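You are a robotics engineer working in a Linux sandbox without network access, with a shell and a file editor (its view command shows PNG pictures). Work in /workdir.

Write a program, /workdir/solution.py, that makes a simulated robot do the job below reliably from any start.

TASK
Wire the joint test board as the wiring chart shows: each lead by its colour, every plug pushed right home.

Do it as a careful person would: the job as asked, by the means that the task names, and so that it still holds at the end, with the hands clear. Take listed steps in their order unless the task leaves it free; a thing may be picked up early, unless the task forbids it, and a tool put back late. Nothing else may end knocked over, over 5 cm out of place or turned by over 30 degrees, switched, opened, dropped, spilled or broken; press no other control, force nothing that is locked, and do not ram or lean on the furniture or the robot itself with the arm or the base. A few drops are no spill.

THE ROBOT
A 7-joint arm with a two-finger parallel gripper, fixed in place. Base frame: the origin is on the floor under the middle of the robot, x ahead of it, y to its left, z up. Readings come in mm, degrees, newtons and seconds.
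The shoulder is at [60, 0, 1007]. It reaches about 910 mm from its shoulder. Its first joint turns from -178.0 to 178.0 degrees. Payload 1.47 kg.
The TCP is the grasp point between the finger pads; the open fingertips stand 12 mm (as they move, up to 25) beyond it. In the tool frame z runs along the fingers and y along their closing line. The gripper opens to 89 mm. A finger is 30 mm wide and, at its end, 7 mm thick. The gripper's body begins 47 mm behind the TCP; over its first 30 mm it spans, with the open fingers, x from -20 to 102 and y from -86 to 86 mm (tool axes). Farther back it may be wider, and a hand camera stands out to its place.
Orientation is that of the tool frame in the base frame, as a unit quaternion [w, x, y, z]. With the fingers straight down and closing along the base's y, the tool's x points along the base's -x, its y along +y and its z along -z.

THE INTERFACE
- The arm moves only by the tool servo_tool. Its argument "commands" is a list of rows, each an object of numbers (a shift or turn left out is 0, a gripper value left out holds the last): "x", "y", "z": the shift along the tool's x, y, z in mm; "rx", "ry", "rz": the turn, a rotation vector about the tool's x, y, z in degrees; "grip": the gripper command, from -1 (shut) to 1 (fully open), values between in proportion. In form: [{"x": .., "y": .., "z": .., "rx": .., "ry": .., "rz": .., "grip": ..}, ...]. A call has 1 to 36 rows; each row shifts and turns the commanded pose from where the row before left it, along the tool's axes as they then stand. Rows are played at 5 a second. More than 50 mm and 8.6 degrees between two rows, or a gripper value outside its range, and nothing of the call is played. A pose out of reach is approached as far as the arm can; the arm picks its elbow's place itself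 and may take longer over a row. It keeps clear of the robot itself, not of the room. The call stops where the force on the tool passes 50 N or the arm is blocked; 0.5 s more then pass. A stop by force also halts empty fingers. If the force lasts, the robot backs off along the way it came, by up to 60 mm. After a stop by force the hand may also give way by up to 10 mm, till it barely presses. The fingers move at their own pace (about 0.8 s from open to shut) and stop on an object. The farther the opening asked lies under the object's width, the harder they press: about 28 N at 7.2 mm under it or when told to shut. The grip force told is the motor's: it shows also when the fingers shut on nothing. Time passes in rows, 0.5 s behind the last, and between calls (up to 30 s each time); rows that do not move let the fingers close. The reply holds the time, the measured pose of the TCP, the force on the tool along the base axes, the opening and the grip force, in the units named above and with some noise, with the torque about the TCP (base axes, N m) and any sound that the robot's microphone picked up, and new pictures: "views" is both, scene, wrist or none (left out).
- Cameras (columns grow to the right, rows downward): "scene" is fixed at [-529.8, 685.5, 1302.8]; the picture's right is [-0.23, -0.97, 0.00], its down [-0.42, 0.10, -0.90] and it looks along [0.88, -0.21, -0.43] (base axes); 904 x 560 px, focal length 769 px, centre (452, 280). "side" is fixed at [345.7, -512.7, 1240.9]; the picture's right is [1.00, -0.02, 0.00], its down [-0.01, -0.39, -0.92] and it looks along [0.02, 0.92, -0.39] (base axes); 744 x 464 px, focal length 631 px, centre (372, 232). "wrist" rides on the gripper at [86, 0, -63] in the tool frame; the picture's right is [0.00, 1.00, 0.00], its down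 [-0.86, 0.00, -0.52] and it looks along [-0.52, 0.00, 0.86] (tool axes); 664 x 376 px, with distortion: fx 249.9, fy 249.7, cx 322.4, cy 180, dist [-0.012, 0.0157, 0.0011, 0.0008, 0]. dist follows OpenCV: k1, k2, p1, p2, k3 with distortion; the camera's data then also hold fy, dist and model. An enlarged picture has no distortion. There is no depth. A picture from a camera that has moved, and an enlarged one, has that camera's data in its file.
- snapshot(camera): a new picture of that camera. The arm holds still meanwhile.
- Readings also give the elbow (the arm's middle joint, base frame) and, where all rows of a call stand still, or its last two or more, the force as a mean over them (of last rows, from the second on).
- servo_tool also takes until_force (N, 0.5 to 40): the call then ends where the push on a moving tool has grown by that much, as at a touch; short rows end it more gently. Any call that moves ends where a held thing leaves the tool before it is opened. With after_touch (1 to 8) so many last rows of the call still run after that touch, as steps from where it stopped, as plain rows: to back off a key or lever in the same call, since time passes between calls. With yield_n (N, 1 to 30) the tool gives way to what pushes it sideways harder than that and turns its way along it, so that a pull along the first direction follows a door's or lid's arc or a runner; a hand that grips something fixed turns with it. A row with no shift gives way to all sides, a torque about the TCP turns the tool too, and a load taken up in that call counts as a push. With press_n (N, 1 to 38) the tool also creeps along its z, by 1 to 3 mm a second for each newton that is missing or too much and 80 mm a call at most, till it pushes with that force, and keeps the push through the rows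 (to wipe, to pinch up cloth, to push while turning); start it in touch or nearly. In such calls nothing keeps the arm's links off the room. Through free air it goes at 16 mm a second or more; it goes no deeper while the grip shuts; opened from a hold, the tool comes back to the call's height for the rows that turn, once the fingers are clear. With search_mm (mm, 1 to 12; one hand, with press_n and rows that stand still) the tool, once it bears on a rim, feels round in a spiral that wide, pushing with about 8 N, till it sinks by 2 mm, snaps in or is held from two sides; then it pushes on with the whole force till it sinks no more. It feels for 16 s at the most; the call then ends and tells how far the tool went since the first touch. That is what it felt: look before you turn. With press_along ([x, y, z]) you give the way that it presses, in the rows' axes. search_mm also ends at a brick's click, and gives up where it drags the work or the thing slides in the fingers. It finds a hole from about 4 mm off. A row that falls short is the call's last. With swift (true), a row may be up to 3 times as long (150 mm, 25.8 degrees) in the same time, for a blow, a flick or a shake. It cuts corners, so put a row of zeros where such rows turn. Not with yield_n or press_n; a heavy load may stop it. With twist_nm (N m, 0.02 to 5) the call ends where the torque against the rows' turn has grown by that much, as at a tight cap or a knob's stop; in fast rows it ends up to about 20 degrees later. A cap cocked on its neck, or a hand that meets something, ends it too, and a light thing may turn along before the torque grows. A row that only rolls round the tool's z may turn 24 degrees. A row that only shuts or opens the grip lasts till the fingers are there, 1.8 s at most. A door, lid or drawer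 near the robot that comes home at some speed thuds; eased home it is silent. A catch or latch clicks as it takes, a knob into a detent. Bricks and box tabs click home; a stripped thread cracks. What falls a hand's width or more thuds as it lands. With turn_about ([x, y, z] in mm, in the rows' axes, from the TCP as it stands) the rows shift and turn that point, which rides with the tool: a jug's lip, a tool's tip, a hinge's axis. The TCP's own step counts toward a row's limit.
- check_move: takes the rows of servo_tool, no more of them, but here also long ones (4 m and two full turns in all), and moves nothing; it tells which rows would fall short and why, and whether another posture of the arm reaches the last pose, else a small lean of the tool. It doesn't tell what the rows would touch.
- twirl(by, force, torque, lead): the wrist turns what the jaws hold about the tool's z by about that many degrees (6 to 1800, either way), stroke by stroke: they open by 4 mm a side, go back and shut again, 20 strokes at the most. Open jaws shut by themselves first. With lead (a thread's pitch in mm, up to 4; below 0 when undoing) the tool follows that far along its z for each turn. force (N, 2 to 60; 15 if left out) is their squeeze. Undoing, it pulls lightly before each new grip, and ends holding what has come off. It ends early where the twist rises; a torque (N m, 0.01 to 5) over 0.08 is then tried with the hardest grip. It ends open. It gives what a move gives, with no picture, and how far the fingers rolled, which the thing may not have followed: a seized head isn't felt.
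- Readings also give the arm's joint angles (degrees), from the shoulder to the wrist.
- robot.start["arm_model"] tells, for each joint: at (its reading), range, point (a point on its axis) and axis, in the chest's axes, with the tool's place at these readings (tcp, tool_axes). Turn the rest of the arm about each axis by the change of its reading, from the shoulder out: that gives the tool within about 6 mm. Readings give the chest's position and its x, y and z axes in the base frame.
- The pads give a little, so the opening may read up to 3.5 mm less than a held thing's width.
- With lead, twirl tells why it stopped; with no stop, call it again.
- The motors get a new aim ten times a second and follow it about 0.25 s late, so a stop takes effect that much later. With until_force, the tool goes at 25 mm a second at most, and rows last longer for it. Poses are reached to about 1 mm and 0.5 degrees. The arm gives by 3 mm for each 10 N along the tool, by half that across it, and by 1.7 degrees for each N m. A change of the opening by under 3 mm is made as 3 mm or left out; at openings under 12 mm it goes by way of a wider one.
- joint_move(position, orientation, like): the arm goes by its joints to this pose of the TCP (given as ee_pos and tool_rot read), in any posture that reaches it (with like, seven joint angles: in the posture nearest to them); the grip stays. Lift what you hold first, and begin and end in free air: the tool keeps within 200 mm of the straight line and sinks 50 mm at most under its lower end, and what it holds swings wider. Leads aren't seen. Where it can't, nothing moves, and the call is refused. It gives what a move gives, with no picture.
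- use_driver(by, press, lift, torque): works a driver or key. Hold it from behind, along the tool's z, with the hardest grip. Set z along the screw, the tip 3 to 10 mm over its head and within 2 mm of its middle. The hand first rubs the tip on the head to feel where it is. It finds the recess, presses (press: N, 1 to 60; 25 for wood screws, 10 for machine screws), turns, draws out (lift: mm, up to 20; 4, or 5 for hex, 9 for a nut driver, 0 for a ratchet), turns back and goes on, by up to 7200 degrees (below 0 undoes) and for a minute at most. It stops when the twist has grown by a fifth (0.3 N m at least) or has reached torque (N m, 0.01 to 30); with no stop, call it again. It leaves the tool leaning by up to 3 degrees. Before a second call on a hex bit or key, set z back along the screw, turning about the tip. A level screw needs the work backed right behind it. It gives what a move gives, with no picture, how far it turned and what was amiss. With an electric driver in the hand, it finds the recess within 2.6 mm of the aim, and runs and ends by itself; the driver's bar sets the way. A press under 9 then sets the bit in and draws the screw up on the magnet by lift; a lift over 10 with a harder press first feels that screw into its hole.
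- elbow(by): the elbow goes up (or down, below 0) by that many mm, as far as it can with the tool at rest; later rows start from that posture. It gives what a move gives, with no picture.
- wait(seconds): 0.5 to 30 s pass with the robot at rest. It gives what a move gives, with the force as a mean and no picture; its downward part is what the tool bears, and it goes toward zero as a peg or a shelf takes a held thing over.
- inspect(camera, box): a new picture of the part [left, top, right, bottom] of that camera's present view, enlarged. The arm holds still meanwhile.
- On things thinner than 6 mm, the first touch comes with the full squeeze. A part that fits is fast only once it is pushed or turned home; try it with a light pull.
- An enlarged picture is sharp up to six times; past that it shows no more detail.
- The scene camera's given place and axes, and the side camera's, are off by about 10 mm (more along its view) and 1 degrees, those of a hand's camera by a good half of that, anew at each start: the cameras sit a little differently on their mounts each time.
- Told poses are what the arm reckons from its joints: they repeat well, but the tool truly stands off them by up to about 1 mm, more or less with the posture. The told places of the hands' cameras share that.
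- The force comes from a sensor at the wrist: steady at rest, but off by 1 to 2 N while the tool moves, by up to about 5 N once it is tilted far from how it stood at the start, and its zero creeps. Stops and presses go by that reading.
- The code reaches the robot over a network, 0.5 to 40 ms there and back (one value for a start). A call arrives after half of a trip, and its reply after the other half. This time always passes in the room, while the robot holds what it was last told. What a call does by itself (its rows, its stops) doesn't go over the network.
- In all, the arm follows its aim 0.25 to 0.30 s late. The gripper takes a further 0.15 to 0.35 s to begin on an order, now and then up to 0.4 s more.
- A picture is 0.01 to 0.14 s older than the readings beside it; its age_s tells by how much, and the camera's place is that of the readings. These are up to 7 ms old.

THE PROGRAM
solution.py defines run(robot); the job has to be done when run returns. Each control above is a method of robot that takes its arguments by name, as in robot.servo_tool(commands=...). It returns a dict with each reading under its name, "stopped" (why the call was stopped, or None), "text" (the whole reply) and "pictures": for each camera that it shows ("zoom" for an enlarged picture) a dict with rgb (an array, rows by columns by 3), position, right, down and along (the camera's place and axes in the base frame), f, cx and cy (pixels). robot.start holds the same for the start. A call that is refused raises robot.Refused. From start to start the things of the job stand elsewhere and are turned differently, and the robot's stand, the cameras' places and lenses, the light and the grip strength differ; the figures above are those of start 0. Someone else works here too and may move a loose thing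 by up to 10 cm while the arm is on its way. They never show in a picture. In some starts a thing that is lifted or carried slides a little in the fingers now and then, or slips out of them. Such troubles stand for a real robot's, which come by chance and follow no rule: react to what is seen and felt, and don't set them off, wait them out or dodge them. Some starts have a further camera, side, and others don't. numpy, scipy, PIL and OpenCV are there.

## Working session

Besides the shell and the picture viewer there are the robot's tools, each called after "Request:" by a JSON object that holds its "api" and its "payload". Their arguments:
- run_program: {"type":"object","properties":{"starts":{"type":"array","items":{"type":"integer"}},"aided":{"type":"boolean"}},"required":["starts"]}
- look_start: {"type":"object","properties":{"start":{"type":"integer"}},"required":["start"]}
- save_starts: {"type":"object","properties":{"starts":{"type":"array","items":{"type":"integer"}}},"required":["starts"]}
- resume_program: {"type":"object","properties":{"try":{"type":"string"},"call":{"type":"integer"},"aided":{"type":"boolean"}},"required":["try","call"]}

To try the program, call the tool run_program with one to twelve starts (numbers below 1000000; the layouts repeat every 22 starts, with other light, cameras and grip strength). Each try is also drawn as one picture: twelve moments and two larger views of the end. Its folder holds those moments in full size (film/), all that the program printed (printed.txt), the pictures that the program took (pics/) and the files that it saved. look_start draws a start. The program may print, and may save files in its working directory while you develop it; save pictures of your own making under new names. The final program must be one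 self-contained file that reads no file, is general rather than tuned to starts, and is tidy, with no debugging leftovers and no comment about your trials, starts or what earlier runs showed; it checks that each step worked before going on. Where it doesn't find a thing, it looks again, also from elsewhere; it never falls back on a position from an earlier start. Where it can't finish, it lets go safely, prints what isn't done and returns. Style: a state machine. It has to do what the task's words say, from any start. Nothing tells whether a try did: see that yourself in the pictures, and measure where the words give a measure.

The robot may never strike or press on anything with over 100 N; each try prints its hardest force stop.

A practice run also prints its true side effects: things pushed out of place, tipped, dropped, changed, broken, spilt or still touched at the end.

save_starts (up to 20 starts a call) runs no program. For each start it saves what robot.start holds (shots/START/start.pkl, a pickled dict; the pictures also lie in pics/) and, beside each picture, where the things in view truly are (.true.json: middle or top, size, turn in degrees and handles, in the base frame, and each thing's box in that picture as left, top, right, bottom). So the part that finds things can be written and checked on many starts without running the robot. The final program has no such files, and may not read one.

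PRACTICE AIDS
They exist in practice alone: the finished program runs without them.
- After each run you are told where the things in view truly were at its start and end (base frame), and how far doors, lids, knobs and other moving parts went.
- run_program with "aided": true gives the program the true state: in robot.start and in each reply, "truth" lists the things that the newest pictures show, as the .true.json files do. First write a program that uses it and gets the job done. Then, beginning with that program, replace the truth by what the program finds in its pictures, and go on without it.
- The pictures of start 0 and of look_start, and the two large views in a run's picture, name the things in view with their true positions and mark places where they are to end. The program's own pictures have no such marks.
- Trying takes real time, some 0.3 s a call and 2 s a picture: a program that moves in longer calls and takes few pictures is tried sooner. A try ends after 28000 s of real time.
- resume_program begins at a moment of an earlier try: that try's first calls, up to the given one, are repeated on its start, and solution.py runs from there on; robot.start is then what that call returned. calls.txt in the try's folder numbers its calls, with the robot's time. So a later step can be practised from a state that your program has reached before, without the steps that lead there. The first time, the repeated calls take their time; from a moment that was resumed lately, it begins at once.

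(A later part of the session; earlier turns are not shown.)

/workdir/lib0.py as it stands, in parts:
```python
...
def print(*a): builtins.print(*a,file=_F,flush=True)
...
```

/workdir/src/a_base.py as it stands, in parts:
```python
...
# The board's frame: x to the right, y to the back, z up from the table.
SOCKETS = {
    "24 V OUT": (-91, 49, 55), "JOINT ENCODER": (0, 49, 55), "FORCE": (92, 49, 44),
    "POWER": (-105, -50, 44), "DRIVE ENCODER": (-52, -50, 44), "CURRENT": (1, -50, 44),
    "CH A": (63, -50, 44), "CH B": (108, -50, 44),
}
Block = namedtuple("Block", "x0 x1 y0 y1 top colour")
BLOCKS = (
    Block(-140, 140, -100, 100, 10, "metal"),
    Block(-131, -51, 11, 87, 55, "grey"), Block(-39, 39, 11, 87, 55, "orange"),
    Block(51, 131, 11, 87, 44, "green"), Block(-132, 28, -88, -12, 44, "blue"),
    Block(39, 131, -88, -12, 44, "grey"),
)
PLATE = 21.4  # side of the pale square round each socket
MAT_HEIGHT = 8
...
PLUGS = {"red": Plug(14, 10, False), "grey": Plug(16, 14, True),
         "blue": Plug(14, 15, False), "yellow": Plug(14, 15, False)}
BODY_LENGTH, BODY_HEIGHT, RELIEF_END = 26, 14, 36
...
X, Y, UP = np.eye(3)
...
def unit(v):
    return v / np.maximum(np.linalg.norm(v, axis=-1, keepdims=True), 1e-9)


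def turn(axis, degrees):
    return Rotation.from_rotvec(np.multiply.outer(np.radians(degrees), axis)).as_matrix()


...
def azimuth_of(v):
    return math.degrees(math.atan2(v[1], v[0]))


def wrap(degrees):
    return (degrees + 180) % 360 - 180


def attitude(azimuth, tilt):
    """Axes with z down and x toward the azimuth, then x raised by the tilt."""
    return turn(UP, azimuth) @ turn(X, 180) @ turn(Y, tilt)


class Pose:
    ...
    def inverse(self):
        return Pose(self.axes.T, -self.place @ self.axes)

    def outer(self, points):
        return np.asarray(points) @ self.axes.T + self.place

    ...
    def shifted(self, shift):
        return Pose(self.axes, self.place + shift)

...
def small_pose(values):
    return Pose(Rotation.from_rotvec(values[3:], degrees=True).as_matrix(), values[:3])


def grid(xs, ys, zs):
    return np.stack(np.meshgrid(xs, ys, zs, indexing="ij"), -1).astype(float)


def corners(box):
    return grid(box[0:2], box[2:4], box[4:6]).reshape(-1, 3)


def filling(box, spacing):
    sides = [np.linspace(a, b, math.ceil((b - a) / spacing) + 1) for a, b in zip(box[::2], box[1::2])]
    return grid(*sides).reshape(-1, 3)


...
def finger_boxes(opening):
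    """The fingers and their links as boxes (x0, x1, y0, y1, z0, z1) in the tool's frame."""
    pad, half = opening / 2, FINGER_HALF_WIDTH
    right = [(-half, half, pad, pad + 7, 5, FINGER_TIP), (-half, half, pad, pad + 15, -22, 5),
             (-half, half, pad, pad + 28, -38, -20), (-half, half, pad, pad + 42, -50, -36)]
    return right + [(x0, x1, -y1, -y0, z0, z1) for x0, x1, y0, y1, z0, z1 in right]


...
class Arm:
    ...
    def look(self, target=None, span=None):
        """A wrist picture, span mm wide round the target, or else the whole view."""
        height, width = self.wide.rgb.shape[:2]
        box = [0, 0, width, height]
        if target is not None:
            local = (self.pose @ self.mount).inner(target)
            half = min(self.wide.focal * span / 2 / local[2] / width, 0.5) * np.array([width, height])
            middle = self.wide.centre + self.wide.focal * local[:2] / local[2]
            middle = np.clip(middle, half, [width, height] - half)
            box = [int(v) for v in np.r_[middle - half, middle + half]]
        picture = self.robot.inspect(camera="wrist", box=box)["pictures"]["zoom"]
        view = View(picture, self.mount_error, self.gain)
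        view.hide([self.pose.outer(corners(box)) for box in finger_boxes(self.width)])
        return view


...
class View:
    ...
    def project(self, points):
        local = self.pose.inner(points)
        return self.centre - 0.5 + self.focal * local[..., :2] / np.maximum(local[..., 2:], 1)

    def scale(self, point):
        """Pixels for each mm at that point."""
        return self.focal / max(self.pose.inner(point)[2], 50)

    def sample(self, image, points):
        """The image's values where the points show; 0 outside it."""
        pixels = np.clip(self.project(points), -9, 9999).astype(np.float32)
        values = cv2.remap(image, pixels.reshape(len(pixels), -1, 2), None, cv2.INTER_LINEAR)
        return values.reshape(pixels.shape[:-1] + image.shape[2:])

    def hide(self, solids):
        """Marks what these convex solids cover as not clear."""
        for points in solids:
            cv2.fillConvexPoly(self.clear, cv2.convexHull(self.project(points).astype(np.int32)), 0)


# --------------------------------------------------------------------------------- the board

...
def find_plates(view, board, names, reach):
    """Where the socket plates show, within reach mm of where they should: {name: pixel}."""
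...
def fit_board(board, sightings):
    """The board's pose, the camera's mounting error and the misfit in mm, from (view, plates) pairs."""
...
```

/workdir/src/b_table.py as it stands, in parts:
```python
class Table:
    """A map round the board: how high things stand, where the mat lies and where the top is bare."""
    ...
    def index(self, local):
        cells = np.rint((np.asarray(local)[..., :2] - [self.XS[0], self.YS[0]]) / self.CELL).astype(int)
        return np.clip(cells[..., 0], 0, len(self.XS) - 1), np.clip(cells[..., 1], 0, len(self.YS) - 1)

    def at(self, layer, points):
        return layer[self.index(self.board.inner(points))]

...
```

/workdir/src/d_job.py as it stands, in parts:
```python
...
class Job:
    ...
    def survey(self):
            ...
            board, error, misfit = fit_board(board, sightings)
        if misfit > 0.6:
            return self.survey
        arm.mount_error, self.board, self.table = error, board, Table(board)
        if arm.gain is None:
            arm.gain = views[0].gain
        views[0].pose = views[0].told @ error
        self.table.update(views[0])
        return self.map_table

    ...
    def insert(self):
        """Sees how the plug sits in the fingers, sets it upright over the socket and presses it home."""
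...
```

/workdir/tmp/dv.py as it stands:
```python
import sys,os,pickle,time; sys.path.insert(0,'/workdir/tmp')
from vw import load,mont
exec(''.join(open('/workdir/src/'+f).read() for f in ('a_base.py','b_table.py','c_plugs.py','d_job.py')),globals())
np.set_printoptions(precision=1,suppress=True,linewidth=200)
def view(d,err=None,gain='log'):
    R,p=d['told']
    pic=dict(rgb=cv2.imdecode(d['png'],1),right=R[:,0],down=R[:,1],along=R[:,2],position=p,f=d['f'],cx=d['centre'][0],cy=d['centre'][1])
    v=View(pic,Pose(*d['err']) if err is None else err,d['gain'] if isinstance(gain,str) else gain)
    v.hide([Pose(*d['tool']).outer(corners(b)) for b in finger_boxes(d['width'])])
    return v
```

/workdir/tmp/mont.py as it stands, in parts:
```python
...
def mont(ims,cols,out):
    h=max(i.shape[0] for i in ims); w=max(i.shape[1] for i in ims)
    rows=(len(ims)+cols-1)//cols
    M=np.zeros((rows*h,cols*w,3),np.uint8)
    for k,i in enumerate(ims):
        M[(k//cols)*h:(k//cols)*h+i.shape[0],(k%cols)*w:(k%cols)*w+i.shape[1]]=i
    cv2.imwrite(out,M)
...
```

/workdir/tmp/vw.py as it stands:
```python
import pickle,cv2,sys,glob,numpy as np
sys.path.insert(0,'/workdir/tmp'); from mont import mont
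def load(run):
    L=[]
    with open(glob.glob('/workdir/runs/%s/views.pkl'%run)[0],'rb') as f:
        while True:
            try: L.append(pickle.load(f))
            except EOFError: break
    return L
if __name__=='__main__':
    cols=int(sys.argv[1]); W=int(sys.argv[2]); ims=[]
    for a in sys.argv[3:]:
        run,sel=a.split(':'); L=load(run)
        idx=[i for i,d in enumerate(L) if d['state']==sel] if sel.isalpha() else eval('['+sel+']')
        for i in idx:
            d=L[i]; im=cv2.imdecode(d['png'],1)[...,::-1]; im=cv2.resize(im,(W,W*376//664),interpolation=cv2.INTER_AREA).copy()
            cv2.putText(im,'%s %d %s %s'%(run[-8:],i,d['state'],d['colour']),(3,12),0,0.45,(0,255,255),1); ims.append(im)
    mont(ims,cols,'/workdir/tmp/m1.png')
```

View /workdir/tmp/m1.png

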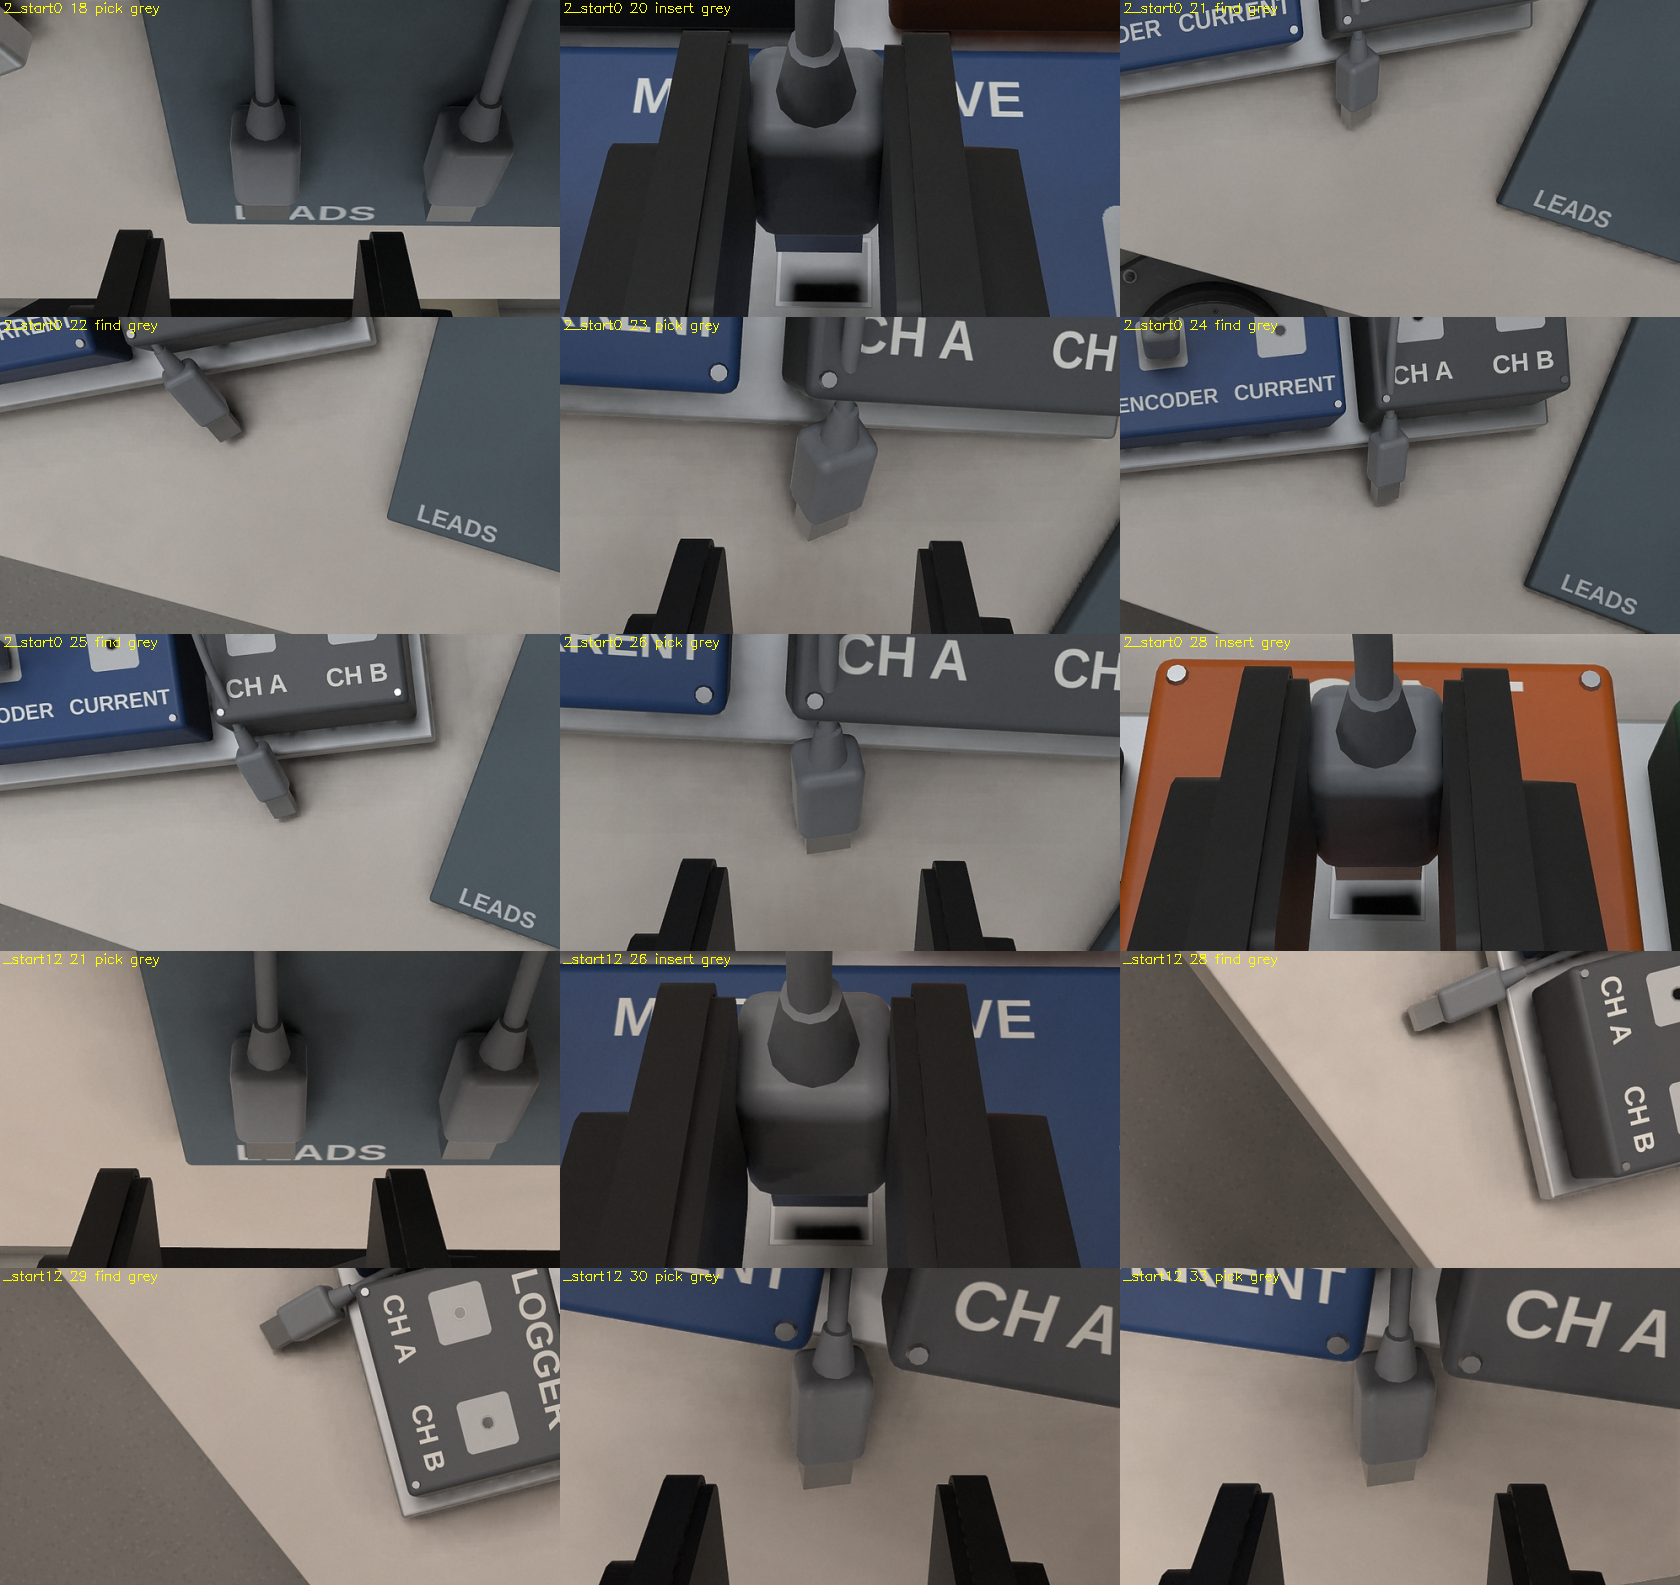

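```bash
cd /workdir && cat tmp/t6.py; grep -h '^board' runs/012_*/dbg.txt; grep -h 'jump' runs/012_start0/dbg.txt | head -8 | cut -c1-170; python3 - <<'E'
import sys; sys.path.insert(0,'/workdir/tmp')
from vw import load
import numpy as np
L=load('012_start0'); d=L[-1]
print([(t['name'],t['centre'],t.get('yaw'),t.get('tilt')) for t in d['truth']])
print(np.degrees(np.arctan2(d['board'][0][1,0],d['board'][0][0,0])))
E
ls runs/012_start0; cat runs/012_start0/calls.txt | head -20
```

```text
from dv import *
L=load('012_start2'); v=view(L[0]); print(v.gain*100)
hsv=cv2.cvtColor(cv2.GaussianBlur(v.rgb,(0,0),1)/255,cv2.COLOR_RGB2HSV)
for n,(x,y) in dict(orange=(355,100),green=(420,120),blue=(300,155),mat=(500,180),table=(100,50)).items(): print(n,v.rgb[y,x],hsv[y,x]*[1,100,100])
names=list(SOCKETS)
data=[]
for r in ('012_start0','012_start12','012_start21'):
    L=load(r); b=Pose(*L[6]['board']); V=[view(d,Pose(*L[6]['err'])) for d in L[1:5]]
    S=[(v,find_plates(v,b,SOCKETS,4)) for v in V]; print([len(p) for v,p in S]); data.append((b,S))
def res(x):
    S0=np.array([SOCKETS[n] for n in names])+x[:24].reshape(8,3); out=[]
    for k,(b,S) in enumerate(data):
        y=x[24+10*k:34+10*k]; B=b@Pose(turn(UP,y[3]),y[:3]); e=small_pose(y[4:])
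        for v,pl in S:
            v.pose=v.told@e
            for n,px in pl.items():
                P=B.outer(S0[names.index(n)]); out+=list((v.project(P)-px)/v.scale(P))
        out+=list(y[4:7]/30)+list(y[7:]/4)+[(B.place[2]-750)/3]
    return np.r_[out,x[:24]/20]
r=optimize.least_squares(res,np.zeros(54),loss='soft_l1',f_scale=0.3)
print(np.array([SOCKETS[n] for n in names])+r.x[:24].reshape(8,3)); np.set_printoptions(precision=2); print(r.x[24:].reshape(3,10)); print(np.median(np.abs(r.fun)),np.abs(r.fun).max())
for k,(b,S) in enumerate(data): y=r.x[24+10*k:34+10*k]; B=b@Pose(turn(UP,y[3]),y[:3]); print(B.place,azimuth_of(B.axes[:,0]))
board [232.3 515.6 748.8] -19.19 err [ 2.9 -4.2 -2.7] [-0.6 -0.1 -0.5]
board [115.1 586.6 750.3] -68.09 err [ 2.6  2.9 10.6] [-0.3 -0.1 -0.1]
board [214.  664.1 748.6] -55.13 err [-1.4 -1.4  8.7] [0.  0.1 0.2]
    jump 4.1 True [177.9, 399.7, 1053.0] az73 J [71, -33, 2, 143, 2, 41, -1] F [-0.5, 0.4, -0.2] w 88.8 [] 
    jump 21.8 True [372.6, 297.1, 951.7] az29 J [43, -22, 2, 152, -17, 24, 30] F [-0.1, 0.2, -0.3] w 0.0 [] [([474.0, 182.0, 765.0], -46.0, 90), ([508.0, 147.0, 765.0], -
    jump 60.3 True [89.6, 367.8, 964.8] az68 J [85, -30, 2, 150, -5, 46, 22] F [-0.2, 0.2, 0.0] w 32.0 [] [([116.0, 501.0, 807.0], -19.0, 4), ([200.0, 410.0, 768.0], 3.0,
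    jump 88.0 True [372.3, 297.6, 952.0] az29 J [44, -22, 2, 151, -18, 24, 31] F [-0.4, 0.5, -0.1] w 32.0 [] [([343.0, 316.0, 765.0], -46.0, 90), ([376.0, 282.0, 765.0], 
    jump 125.0 True [137.6, 363.0, 964.9] az61 J [78, -30, 2, 149, -5, 46, 22] F [-0.3, 0.3, -0.1] w 32.0 [] [([167.0, 483.0, 805.0], -20.0, 2), ([248.0, 391.0, 769.0], -
    jump 139.7 True [109.7, 351.3, 964.1] az64 J [86, -42, -1, 162, -19, 34, 35] F [-0.4, 0.5, 0.0] w 32.0 [] [([167.0, 483.0, 805.0], -20.0, 2), ([247.0, 392.0, 769.0], 
    jump 165.9 True [372.4, 298.2, 951.0] az29 J [43, -21, 2, 151, -17, 24, 30] F [-0.2, 0.4, 0.1] w 32.0 [] [([538.0, 113.0, 765.0], -46.0, 90), ([571.0, 78.0, 765.0], -
    jump 221.8 True [332.2, 400.0, 952.1] az42 J [55, -11, 2, 142, -17, 23, 28] F [-0.3, 0.6, -0.2] w 32.0 [] [([319.0, 429.0, 805.0], -33.0, 1), ([476.0, 381.0, 767.0], 
[('red plug', [115.0, 502.0, 807.0], -19.0, 2), ('red plug', [161.0, 592.0, 819.0], 27.0, 2), ('grey plug', [166.0, 484.0, 805.0], -20.0, 2), ('grey plug', [248.0, 561.0, 817.0], -19.0, 1), ('yellow plug', [276.0, 445.0, 805.0], -19.0, 1), ('yellow plug', [368.0, 364.0, 768.0], -4.0, 90), ('blue plug', [319.0, 430.0, 805.0], -33.0, 1), ('blue plug', [336.0, 530.0, 805.0], 43.0, 0)]
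-19.189553410206777
calls.txt
dbg.txt
film
film.png
pics
printed.txt
solution.py
views.pkl
1 0.1 s snapshot
2 4.1 s joint_move
3 6.0 s servo_tool
4 6.1 s inspect
5 7.9 s servo_tool
6 7.9 s inspect
7 10.1 s servo_tool
8 10.1 s inspect
9 12.2 s servo_tool
10 12.2 s inspect
11 13.9 s servo_tool
12 14.0 s inspect
13 17.6 s servo_tool
14 17.6 s inspect
15 21.8 s joint_move
16 21.9 s inspect
17 23.5 s servo_tool
18 23.5 s inspect
19 24.3 s servo_tool
20 27.0 s servo_tool
```

```bash
cd /workdir/tmp && cat > t6.py <<'E'
from dv import *
names=list(SOCKETS)
data=[]
for r in ('012_start0','012_start12','012_start21'):
    L=load(r); m=[i for i,d in enumerate(L) if d['state']=='map_table'][0]
    b=Pose(*L[m]['board']); e=Pose(*L[m]['err'])
    idx=[i for i in range(m) if L[i]['span']]+[i for i,d in enumerate(L) if d['state']=='carry'][:3]
    V=[view(L[i],e,L[m]['gain']) for i in idx]
    S=[(v,find_plates(v,b,SOCKETS,4)) for v in V]; print([len(p) for v,p in S]); data.append((b,S))
def res(x):
    S0=np.array([SOCKETS[n] for n in names])+x[:24].reshape(8,3); out=[]
    for k,(b,S) in enumerate(data):
        y=x[24+10*k:34+10*k]; B=b@Pose(turn(UP,y[3]),y[:3]); e=small_pose(y[4:])
        for v,pl in S:
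            v.pose=v.told@e
            for n,px in pl.items():
                P=B.outer(S0[names.index(n)]); out+=list((v.project(P)-px)/v.scale(P))
        out+=list(y[4:7]/30)+list(y[7:]/4)+[(B.place[2]-750)/3]
    return np.r_[out,x[:24]/20]
r=optimize.least_squares(res,np.zeros(54),loss='soft_l1',f_scale=0.3)
print(np.array([SOCKETS[n] for n in names])+r.x[:24].reshape(8,3)); np.set_printoptions(precision=2); print(r.x[24:].reshape(3,10)); print(np.median(np.abs(r.fun)),np.abs(r.fun).max())
for k,(b,S) in enumerate(data): y=r.x[24+10*k:34+10*k]; B=b@Pose(turn(UP,y[3]),y[:3]); print(B.place,azimuth_of(B.axes[:,0]))
E
python3 t6.py
```

```text
[6, 8, 8, 6, 6, 4, 4]
[7, 7, 7, 6, 6, 4, 4]
[8, 8, 6, 6, 4, 4]
[[ -93.3   50.    55.6]
 [  -0.5   49.6   55.6]
 [  92.4   49.2   43.6]
 [-106.2  -49.8   43.7]
 [ -52.2  -50.1   43.8]
 [   1.6  -50.3   43.8]
 [  64.   -50.6   43.7]
 [ 110.   -50.8   43.7]]
[[-0.03 -1.46  0.87  0.    2.35  0.14 -5.91 -0.02  0.01 -0.44]
 [ 0.99 -0.53 -0.15 -0.02  2.75  3.85  8.54 -0.39 -0.11 -0.05]
 [ 2.54 -0.18  1.59  0.41  0.31 -0.27  4.49 -0.12  0.18 -0.07]]
0.05798651514685641 0.3691310493591744
[231.79 514.2  749.65] -19.189330851334933
[114.99 585.51 750.11] -68.1135802578907
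[215.31 661.88 750.21] -54.715734659259184
```

```bash
cd /workdir && python3 - <<'E'
import re
s=open('src/a_base.py').read()
a=s.index('SOCKETS = {'); b=s.index('PLATE = ')
s=s[:a]+'''SOCKETS = {
    "24 V OUT": (-93, 50, 56), "JOINT ENCODER": (0, 50, 56), "FORCE": (93, 50, 44),
    "POWER": (-106, -50, 44), "DRIVE ENCODER": (-52, -50, 44), "CURRENT": (2, -50, 44),
    "CH A": (64, -50, 44), "CH B": (110, -50, 44),
}
Block = namedtuple("Block", "x0 x1 y0 y1 top colour")
BLOCKS = (
    Block(-140, 140, -100, 100, 10, "metal"),
    Block(-133, -53, 12, 88, 56, "grey"), Block(-40, 40, 12, 88, 56, "orange"),
    Block(53, 133, 12, 88, 44, "green"), Block(-133, 29, -88, -12, 44, "blue"),
    Block(41, 133, -88, -12, 44, "grey"),
)
'''+s[b:]
open('src/a_base.py','w').write(s)
E
cd tmp && cat > t7.py <<'E'
from dv import *
# recalibrate logged runs with the new model, cache
out={}
for r in ('012_start0','012_start12','012_start21'):
    L=load(r); m=[i for i,d in enumerate(L) if d['state']=='map_table'][0]
    b=Pose(*L[m]['board']); e=Pose(*L[m]['err'])
    idx=[i for i in range(m) if L[i]['span']][-3:]+[i for i,d in enumerate(L) if d['state']=='carry'][:2]
    V=[view(L[i],e,L[m]['gain']) for i in idx]
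    for reach in (5,2):
        S=[(v,find_plates(v,b,SOCKETS,reach)) for v in V]
        b,e,mis=fit_board(b,S)
    print(r,b.place,e.place,Rotation.from_matrix(e.axes).as_rotvec(degrees=True)*10,mis*10)
    out[r]=((b.axes,b.place),(e.axes,e.place))
pickle.dump(out,open('cal.pkl','wb'))
ims=[]
L=load('012_start0'); b=Pose(*out['012_start0'][0]); e=Pose(*out['012_start0'][1])
for i in (2,3):
    v=view(L[i],e); im=np.clip(v.rgb,0,255).astype(np.uint8); im=cv2.resize(im,None,fx=1.3,fy=1.3)
    for bl in BLOCKS:
        P=v.project(b.outer(grid(bl[0:2],bl[2:4],[bl.top]).reshape(-1,3)[[0,1,3,2]]))
        cv2.polylines(im,[np.rint(((P+.5)*1.3-.5)*16).astype(np.int32)],True,(0,255,0),1,cv2.LINE_AA,4)
    ims.append(im)
mont(ims,2,'m1.png')
E
python3 t7.py; python3 vw.py 3 560 012_start0:29,31,32,36,37,38,40,48,49,50 012_start21:42,43,44 012_start12:57,59; cp m1.png m2.png; python3 t7.py >/dev/null
```

```text
012_start0 [230.8 514.  750.6] [ 1.5  1.3 -6.9] [ 2.4  0.3 -4.1] 1.849908940235332
012_start12 [114.6 585.6 750.1] [2.6 4.4 8.3] [-2.7 -0.9 -0.5] 1.999970341842302
012_start21 [214.7 661.8 750.1] [0.1 0.5 4.3] [ 0.4  2.  -0.5] 2.011475306073584
```

View /workdir/tmp/m1.png

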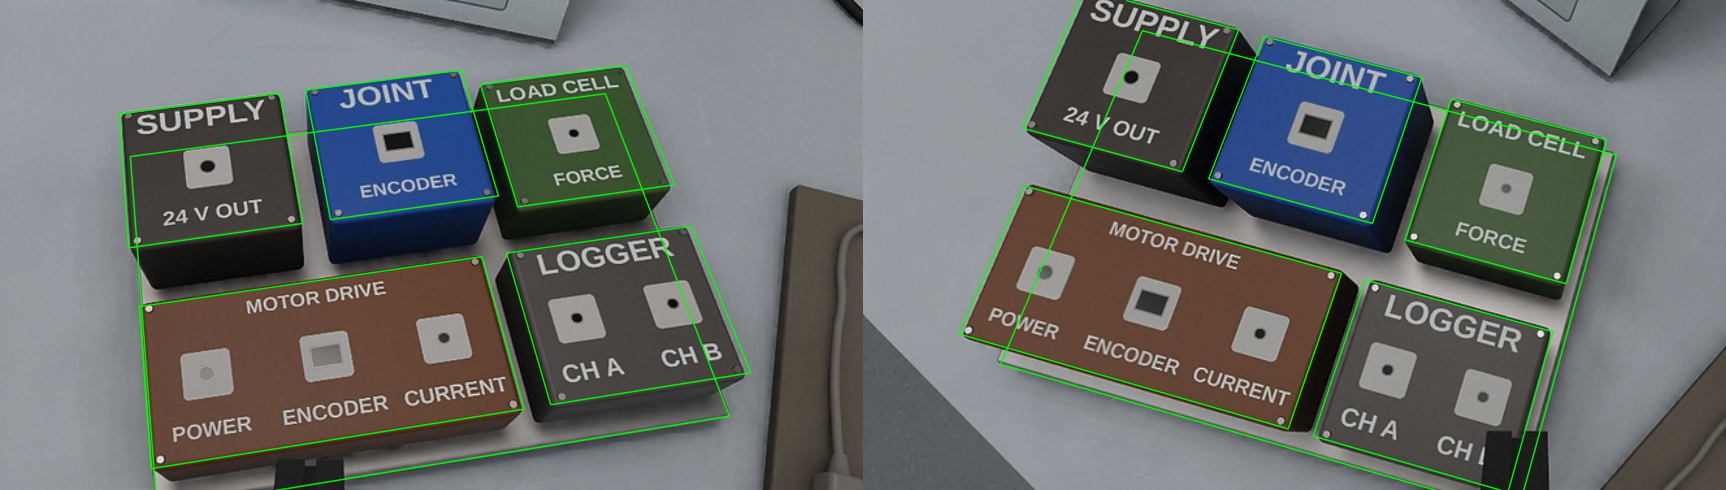

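View /workdir/tmp/m2.png

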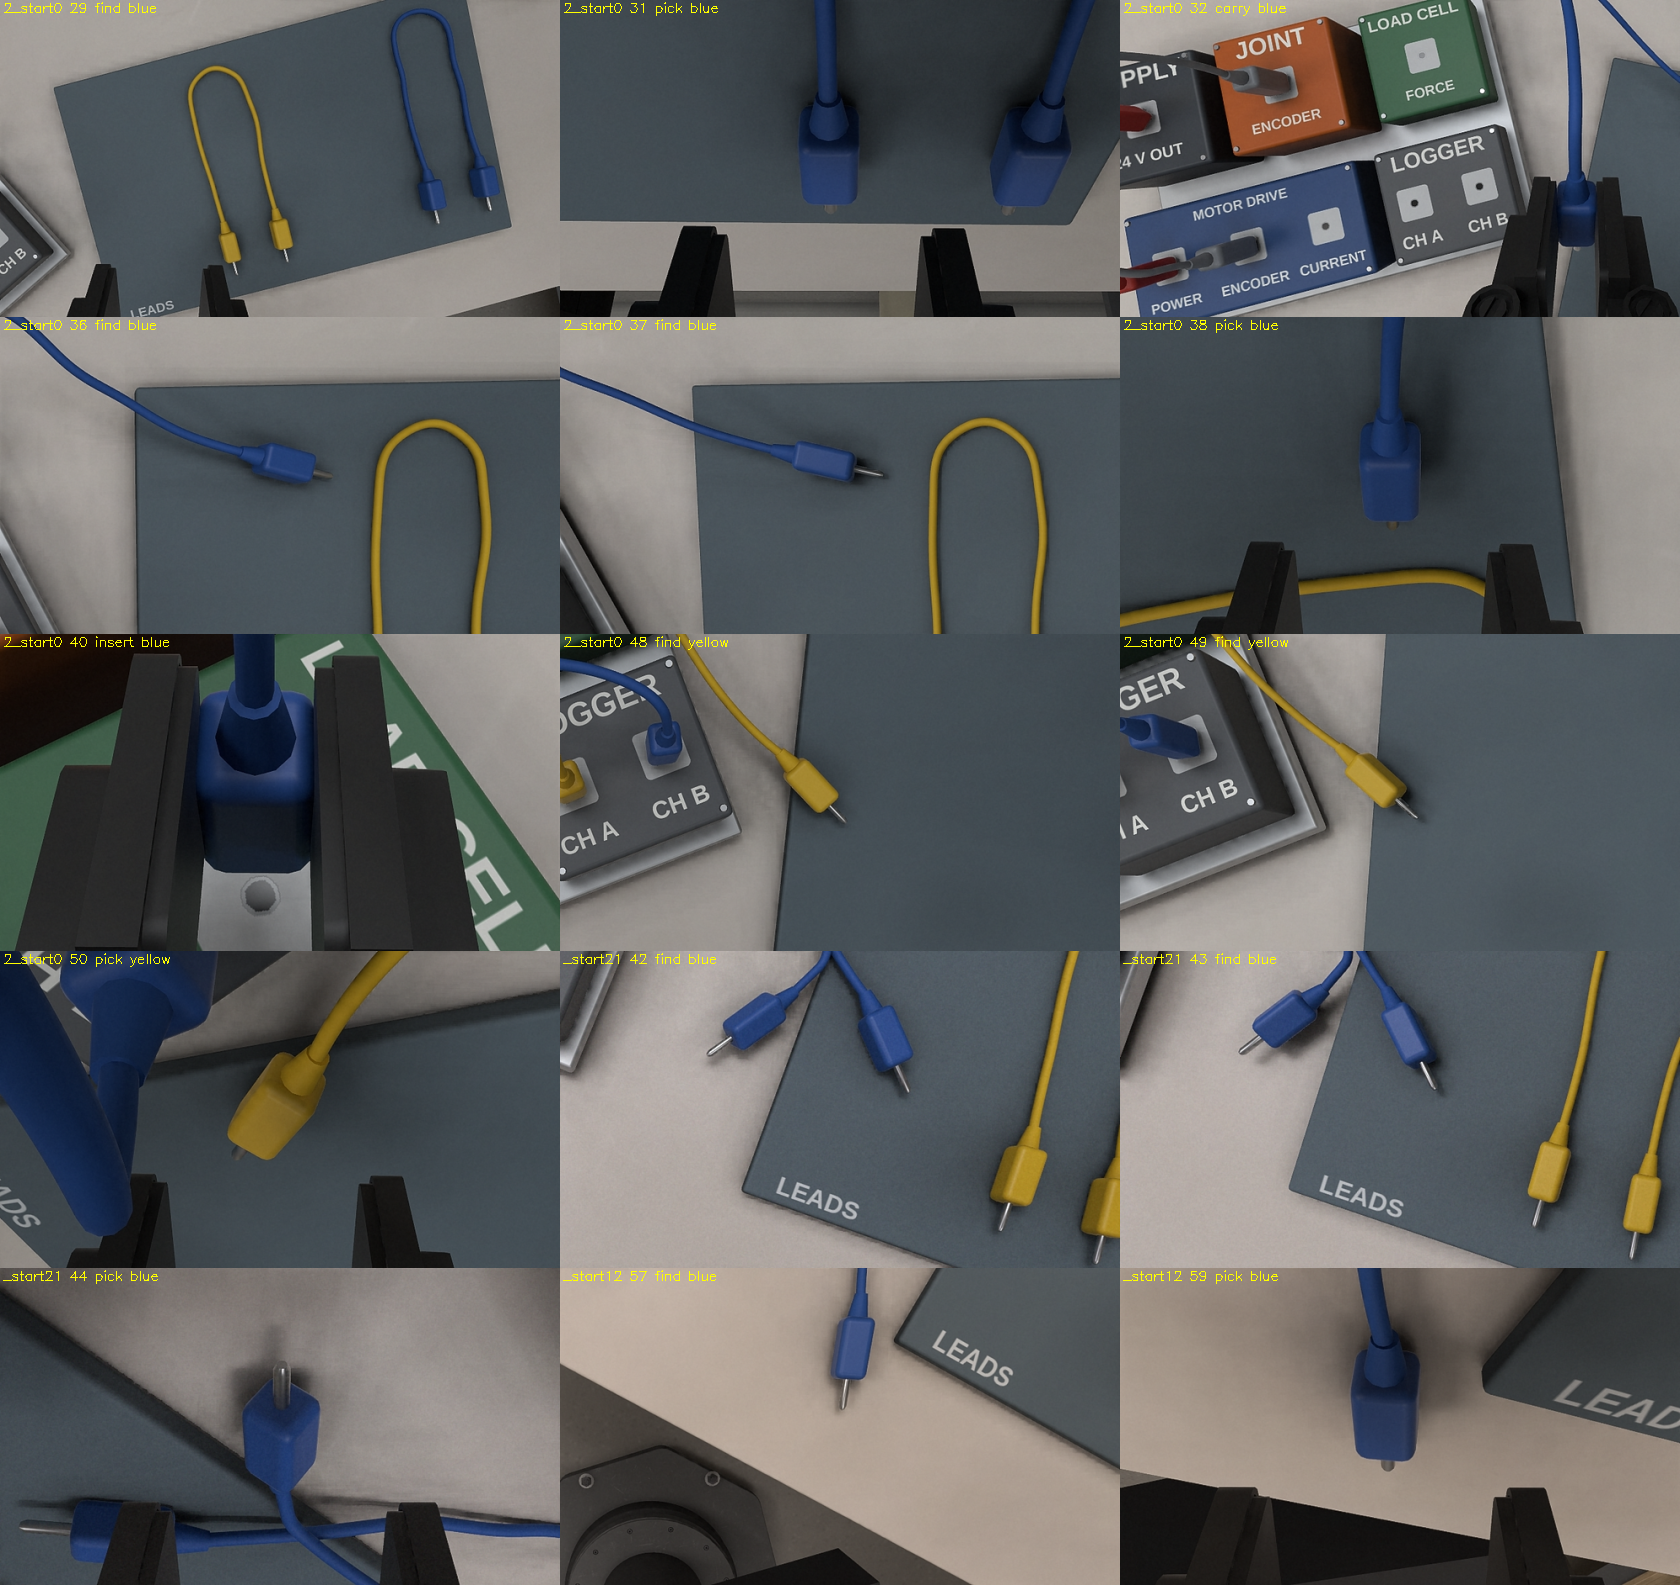

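```bash
cd /workdir && cat > src/c_plugs.py <<'E'


# --------------------------------------------------------------------------------- the plugs

PLUG_HUES = {"red": (-25, 13), "yellow": (36, 64), "blue": (205, 245)}
MIDDLE = np.array([BODY_LENGTH / 2, 0, 0])


def ramp(values, zero, one):
    return np.clip((values - zero) / (one - zero), 0, 1)


def plug_solids(colour):
    """The plug's rounded body, its cable relief and the start of its cable, as convex point sets."""
    radius, ball = 2.2, unit(grid(*[(-1, 0, 1)] * 3).reshape(-1, 3))
    half = np.array([BODY_LENGTH, PLUGS[colour].width, BODY_HEIGHT]) / 2 - radius
    body = MIDDLE + corners((-1, 1) * 3)[:, None] * half + radius * ball
    circle = turn(X, np.arange(0, 360, 30)) @ Y
    return (body.reshape(-1, 3), np.r_[BODY_LENGTH * X + 4.8 * circle, RELIEF_END * X + 2.9 * circle],
            np.r_[RELIEF_END * X + 2.6 * circle, (RELIEF_END + 15) * X + 4 * circle])


class PlugView:
    """A view, with a measure for each pixel of how much it looks like a plug of one colour."""

    def __init__(self, view, colour, board):
        self.view = view
        rgb = cv2.GaussianBlur(view.rgb, (0, 0), 0.8) + 1
        hue, saturation, value = cv2.split(cv2.cvtColor(rgb, cv2.COLOR_RGB2HSV))
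        if colour in PLUG_HUES:
            low, high = PLUG_HUES[colour]
            like = ramp(np.abs(wrap(hue - (low + high) / 2)) - (high - low) / 2, 3, -3) * ramp(saturation, 0.36, 0.52)
        else:
            like = ramp(np.abs(rgb[..., 2] - 1.03 * rgb[..., 0]) + np.abs(rgb[..., 1] - 1.01 * rgb[..., 0]), 22, 12)
            like *= ramp(value, 132, 116) * ramp(value, 25, 45)
        for block in BLOCKS:
            if block.colour == colour:
                cover = view.cover([board.outer(corners(block[:4] + (10, block.top)))])
                if cover.any():
                    shade = np.percentile(value[cover], 65)
                    like[cover] *= ramp(value[cover] / shade, 1.05, 1.18)
        self.like = like
        self.layers = np.dstack([np.sqrt(rgb), like])

    def thickness(self, place):
        """High where the likeness forms a blob of a plug's size."""
        like, scale = self.like * self.view.clear, self.view.scale(place)
        return cv2.GaussianBlur(like, (0, 0), 4 * scale) - cv2.GaussianBlur(like, (0, 0), 12 * scale)

    def rough_match(self, middles, axes):
        """For each middle and each axis, how well a plug there fills the likeness."""
        inside = [(along, side, 0) for along in range(-10, 11, 5) for side in (-4.5, 0, 4.5)]
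        inside += [(along, 0, 0) for along in (16, 19, 22, 25, 28, 31)]
        outside = [(along, side, 0) for along in (-10, 0, 10) for side in (-12.5, 12.5)]
        outside += [(along, side, 4) for along in (22, 30) for side in (-7, 7)] + [(-13, -4, -10), (-13, 4, -10)]
        ray = unit(middles[0] - self.view.pose.place)
        across = unit(np.cross(axes, ray))
        frames = np.stack([axes, across, np.cross(ray, across)], 1)
        within, without = (self.view.sample(self.like, middles[:, None, None] + np.array(pattern) @ frames).mean(-1)
                           for pattern in (inside, outside))
        return within - without

    def outline(self, pose, solids):
        """Points of the plug's outline and their outward normals, in the plug's frame."""
        camera = pose.inner(self.view.pose.place)
        hulls = []
        for solid in solids:
            pixels = self.view.project(pose.outer(solid)).astype(np.float32)
            ring = solid[cv2.convexHull(pixels, returnPoints=False)[:, 0]]
            ring = np.r_[ring, ring[:1]]
            hulls.append((ring, unit(np.cross(ring[1:] - camera, ring[:-1] - camera))))
        body, relief, cable = hulls
        parts = []
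        for (ring, normals), covers in ((body, [relief, cable]), (relief, [cable] + [body] * int(camera[0] < 50))):
            run = np.r_[0, np.linalg.norm(np.diff(ring, axis=0), axis=1).cumsum()]
            stations = np.arange(0.4, run[-1], 0.8)
            points = np.transpose([np.interp(stations, run, values) for values in ring.T])
            free = np.all([((points - camera) @ cover.T).max(1) > 0 for _, cover in covers], 0)
            parts.append(np.c_[points, normals[np.searchsorted(run, stations) - 1]][free])
        return np.hsplit(np.concatenate(parts), 2)

    def edges(self, pose, points, normals, reach):
        """For each outline point: how far off its edge is, how clear that edge is, and whether it is in sight."""
        pixel = 1 / self.view.scale(pose.place)
        steps = np.linspace(-reach, reach, 21)
        gap = max(1.2 * pixel, reach / 8)
        offsets = np.add.outer([-gap, gap, -gap - 0.7, gap + 0.7], steps)
        near, far, inner, outer = self.view.sample(
            self.layers, pose.outer(points[:, None] + offsets[:, None, :, None] * normals[:, None]))
        change = np.linalg.norm((far - near)[..., :3], axis=-1)
        strength = change / (change + 1.2) * (0.15 + 0.85 * inner[..., 3]) * (1 - 0.55 * outer[..., 3])
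        weights = strength ** 4 * np.exp(-2 * (steps / reach) ** 2)
        total = weights.sum(1) + 1e-12
        in_sight = self.view.sample(self.view.clear, pose.outer(points)[None])[0] > 0.9
        return weights @ steps / total, (weights * strength).sum(1) / total, in_sight


def fit_plug(views, colour, guess, slack, reach=4):
    """Draws the plug's outline onto its edges in the views. Gives its pose and a score from 0 to 1.

    slack tells how far the guess may be off, along and about the plug's axes.
    """
    solids, pose = plug_solids(colour), guess
    centred = Pose(np.eye(3), MIDDLE)
    shifts = np.zeros((len(views), 3))  # each view may be off by a little of its own
    prior = 1 / np.r_[slack, [0.6] * shifts.size] ** 2
    for reach in np.geomspace(reach, 0.9, 14):
        rows, misses, weights, scores = [], [], [], []
        for number, view in enumerate(views):
            shown = pose.shifted(pose.axes @ shifts[number])
            points, normals = view.outline(shown, solids)
            miss, strength, in_sight = view.edges(shown, points, normals, reach)
            own = np.kron(np.eye(len(views))[number], normals) * (len(views) > 1)
            rows.append(np.c_[normals, np.radians(np.cross(points - MIDDLE, normals)), own])
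            misses.append(miss)
            weights.append(in_sight * ramp(strength, 0.05, 0.5) / (miss ** 2 + (reach / 3) ** 2))
            good = ramp(strength, 0.05, 0.45) * ramp(np.abs(miss), 0.7, 0.2)
            scores.append((good * in_sight).sum() / max(in_sight.sum(), 0.7 * len(good)))
        rows, misses, weights = map(np.concatenate, (rows, misses, weights))
        moved = (guess @ centred).inverse() @ pose @ centred
        so_far = np.r_[moved.place, Rotation.from_matrix(moved.axes).as_rotvec(degrees=True), shifts.ravel()]
        step = np.linalg.solve(rows.T * weights @ rows / 4 + np.diag(prior), rows.T * weights @ misses / 4 - prior * so_far)
        pose = pose @ centred @ small_pose(step[:6]) @ centred.inverse()
        shifts += step[6:].reshape(-1, 3)
    return pose, np.mean(scores)


def fit_any_roll(views, colour, guess):
    """The best fit, wherever the plug's faces are turned."""
    rolls = range(0, 180 if PLUGS[colour].keyed else 90, 30)
    fits = [fit_plug(views, colour, guess @ Pose(turn(X, roll), np.zeros(3)), (5, 5, 5, 30, 20, 20)) for roll in rolls]
    return max(fits, key=lambda fit: fit[1])


def find_plugs(views, colour, table, place, span):
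    """The poses of the plugs that the views show within span mm round the place."""
    steps = np.arange(-span / 2, span / 2, 3)
    space = grid(place[0] + steps, place[1] + steps, table.top + np.arange(5, 100, 3))
    blobs = np.min([view.view.sample(view.thickness(place), space) for view in views], 0)
    blobs *= space[..., 2] > table.top + table.at(table.blocks, space[:, :, :1]) + 2
    peaks = (blobs == ndimage.maximum_filter(blobs, 5)) & (blobs > 0.22)
    frames = np.array([attitude(azimuth, lean) for lean in range(-15, 90, 15)
                       for azimuth in np.arange(0, 360, 12 / math.cos(math.radians(lean)))])
    guesses = []
    for peak in space[peaks][np.argsort(-blobs[peaks])[:14]]:
        middles = peak + filling((-3, 3) * 3, 3)
        match = np.mean([view.rough_match(middles, frames[:, :, 0]) for view in views], 0)
        middle, frame = np.unravel_index(match.argmax(), match.shape)
        guesses.append((match.max(), Pose(frames[frame], middles[middle] - frames[frame] @ MIDDLE)))
    guesses.sort(key=lambda guess: -guess[0])
    return [(match,) + fit_any_roll(views, colour, guess) for match, guess in guesses[:6] if match > 0.4]
E
python3 - <<'E'
s=open('/workdir/src/a_base.py').read()
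a=s.index('    def hide(self'); b=s.index('# --------------------------------------------------------------------------------- the board')
s=s[:a]+'''    def cover(self, solids):
        """The pixels that these convex solids cover."""
        mask = np.zeros(self.clear.shape, np.uint8)
        for points in solids:
            if self.pose.inner(points)[:, 2].min() > 5:
                cv2.fillConvexPoly(mask, cv2.convexHull(self.project(points).astype(np.int32)), 1)
        return mask > 0


'''+s[b:]
s=s.replace('view.hide([self.pose.outer(corners(box)) for box in finger_boxes(self.width)])','view.clear[view.cover([self.pose.outer(corners(box)) for box in finger_boxes(self.width)])] = 0')
s=s.replace('''        values = cv2.remap(image, pixels.reshape(len(pixels), -1, 2), None, cv2.INTER_LINEAR)''','''        values = cv2.remap(image, pixels.reshape(len(pixels), -1, 2), None, cv2.INTER_LINEAR)''')
open('/workdir/src/a_base.py','w').write(s)
s=open('/workdir/tmp/dv.py').read()
s=s.replace("v.hide([Pose(*d['tool']).outer(corners(b)) for b in finger_boxes(d['width'])])","v.clear[v.cover([Pose(*d['tool']).outer(corners(b)) for b in finger_boxes(d['width'])])]=0")
s+='''
def tpose(t,pin):
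    R = attitude(t['yaw'] + 90, 90 - t['tilt'])
    return Pose(R, np.array(t['centre']) - R[:, 0] * (18 - pin / 2))
def draw(pv,pose,colour,W=280,span=60,like=False,text=''):
    v=pv.view; c=v.project(pose.outer(MIDDLE+4*X)); s=W/(span*v.scale(pose.place))
    M=np.array([[s,0,W/2-s*c[0]],[0,s,W/2-s*c[1]]])
    src=np.dstack([pv.like*255]*3) if like else v.rgb*1.3
    im=cv2.warpAffine(np.clip(src,0,255).astype(np.uint8),M,(W,W),flags=cv2.INTER_CUBIC)[...,::-1].copy()
    P,N=pv.outline(pose,plug_solids(colour))
    for p in v.project(pose.outer(P))[::2]:
        q=M@np.r_[p,1]; cv2.circle(im,(int(q[0]*16),int(q[1]*16)),12,(0,255,0),-1,cv2.LINE_AA,4)
    cv2.putText(im,text,(3,12),0,0.42,(0,255,255),1)
    return im
def rollof(p): return np.degrees(np.arctan2(p.axes[2,1],-p.axes[2,2]))
'''
open('/workdir/tmp/dv.py','w').write(s)
E
cd tmp; cat > t8.py <<'E'
from dv import *
cal=pickle.load(open('cal.pkl','rb')); ims=[]
for r in sys.argv[1:]:
    L=load(r); b=Pose(*cal[r][0]); e=Pose(*cal[r][1]); T=Table(b); last=None
    for i,d in enumerate(L[:-1]):
        if d['state']=='find' and L[i+1]['state']=='find' and np.allclose(d['target'],L[i+1]['target']) and d['span']==L[i+1]['span']:
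            c=d['colour']; tr=[t for t in (L[i+2]['truth'] if L[i+2]['state']=='pick' else d['truth']) if t['name']==c+' plug']
            key=(c,[t['centre'] for t in tr])
            if last and last[0]==c and len(tr)==len(last[1]) and np.abs(np.array(key[1])-last[1]).max()<3: continue
            last=key
            t0=time.process_time()
            V=[PlugView(view(x,e),c,b) for x in L[i:i+2]]
            F=find_plugs(V,c,T,d['target'],d['span'])
            out=[]
            for m,p,s in F:
                ctr=p.outer([18-PLUGS[c].pin/2,0,0]); t=min(tr,key=lambda t:np.linalg.norm(t['centre']-ctr)); dist=np.linalg.norm(t['centre']-ctr)
                ang=np.degrees(np.arccos(min(1,tpose(t,0).axes[:,0]@p.axes[:,0])))
                out.append('%.2f/%.2f '%(m,s)+('d%.1f a%.0f r%.0f'%(dist,ang,(rollof(p)+45)%90-45 if c!='grey' else (rollof(p)+90)%180-90) if dist<8 else 'X z%.0f'%(ctr[2]-750)))
                if dist<8 and d['span']<400 or (dist>8 and s>0.6):
                    ims+=[draw(v,p,c,210,text='%s %d %.2f'%(r[-2:],i,s)) for v in V]
            print(r[-2:],i,c,d['span'],'%.1fs'%(time.process_time()-t0),' | '.join(out))
mont(ims[:56],8,'m1.png')
E
python3 t8.py 012_start0 012_start12
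```

```text
t0 6 red 520 1.3s 0.99/0.96 d1.0 a1 r-1 | 0.97/0.96 d1.9 a1 r-2 | 0.80/0.53 X z66 | 0.53/0.25 X z-2 | 0.52/0.39 X z9 | 0.52/0.22 X z25
t0 11 red 280 0.5s 0.99/0.85 d1.9 a11 r-27 | 0.90/0.85 d1.8 a11 r-28
t0 16 grey 520 2.5s 0.66/0.59 X z16 | 0.64/0.25 X z18 | 0.61/0.43 X z11 | 0.58/0.60 X z22 | 0.58/0.36 X z81 | 0.57/0.40 X z9
t0 21 grey 280 2.2s 0.69/0.47 X z18 | 0.66/0.37 X z0 | 0.64/0.39 X z7 | 0.63/0.36 X z33 | 0.61/0.33 X z63 | 0.59/0.24 X z27
t0 29 blue 520 1.1s 1.00/0.96 d2.7 a2 r8 | 0.98/0.96 d1.8 a3 r6 | 0.95/0.96 d1.8 a2 r6 | 0.93/0.96 d3.0 a2 r8 | 0.83/0.46 X z73 | 0.54/0.22 X z48
t0 36 blue 280 0.9s 0.99/0.94 d0.4 a2 r3 | 0.99/0.94 d0.6 a4 r4 | 0.52/0.22 X z33 | 0.52/0.21 X z29 | 0.52/0.26 X z26 | 0.47/0.18 X z49
t0 41 yellow 520 1.1s 0.99/0.97 d2.2 a2 r13 | 0.98/0.97 d2.0 a1 r2 | 0.94/0.97 d2.1 a1 r14 | 0.85/0.58 X z66 | 0.57/0.38 X z0 | 0.53/0.31 X z10
t0 46 yellow 280 0.8s 1.00/0.95 d1.1 a23 r16 | 0.95/0.95 d1.2 a23 r16 | 0.51/0.28 X z22 | 0.44/0.37 X z26
t0 51 yellow 280 0.6s 1.00/0.98 d1.6 a1 r-42 | 0.52/0.29 X z21 | 0.51/0.23 X z18
12 9 red 520 1.2s 1.00/1.00 d1.3 a1 r1 | 0.96/1.00 d0.8 a1 r-3 | 0.95/1.00 d0.9 a1 r-4 | 0.89/0.58 X z63 | 0.52/0.19 X z5 | 0.52/0.29 X z10
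12 14 red 280 0.7s 0.98/0.83 d0.3 a8 r-16 | 0.95/0.83 d0.6 a8 r-18 | 0.49/0.23 X z68
12 19 grey 520 2.3s 0.57/0.70 d3.8 a165 r-88 | 0.54/0.31 X z10 | 0.54/0.40 X z10 | 0.53/0.40 X z11 | 0.52/0.41 X z6 | 0.52/0.35 X z-14
12 22 grey 280 2.3s 0.56/0.27 X z10 | 0.54/0.24 X z12 | 0.54/0.23 X z9 | 0.52/0.35 X z13 | 0.52/0.27 X z65 | 0.52/0.65 d2.5 a3 r64
12 28 grey 280 2.1s 0.70/0.22 X z13 | 0.68/0.25 X z6 | 0.68/0.25 X z12 | 0.63/0.24 X z-1 | 0.63/0.38 X z34 | 0.63/0.40 X z7
12 43 grey 280 2.0s 0.75/0.50 X z31 | 0.74/0.46 X z5 | 0.66/0.33 X z-4 | 0.65/0.21 X z6 | 0.64/0.31 X z96 | 0.61/0.37 X z22
12 52 blue 520 1.2s 0.99/0.95 d1.7 a2 r7 | 0.99/0.95 d1.9 a3 r4 | 0.95/0.55 X z62 | 0.94/0.95 d1.7 a3 r3 | 0.86/0.53 X z61 | 0.85/0.95 d1.6 a2 r7
12 57 blue 280 0.4s 1.00/0.83 d0.8 a2 r19 | 0.84/0.34 X z7
12 62 yellow 520 1.1s 1.00/1.00 d1.8 a1 r1 | 1.00/0.99 d1.3 a1 r14 | 0.97/0.65 X z57 | 0.96/0.99 d1.5 a1 r14 | 0.95/0.99 d2.0 a1 r35 | 0.95/0.65 X z57
12 67 yellow 280 0.4s 0.95/0.91 d0.8 a5 r-10 | 0.86/0.91 d0.7 a5 r-10
```

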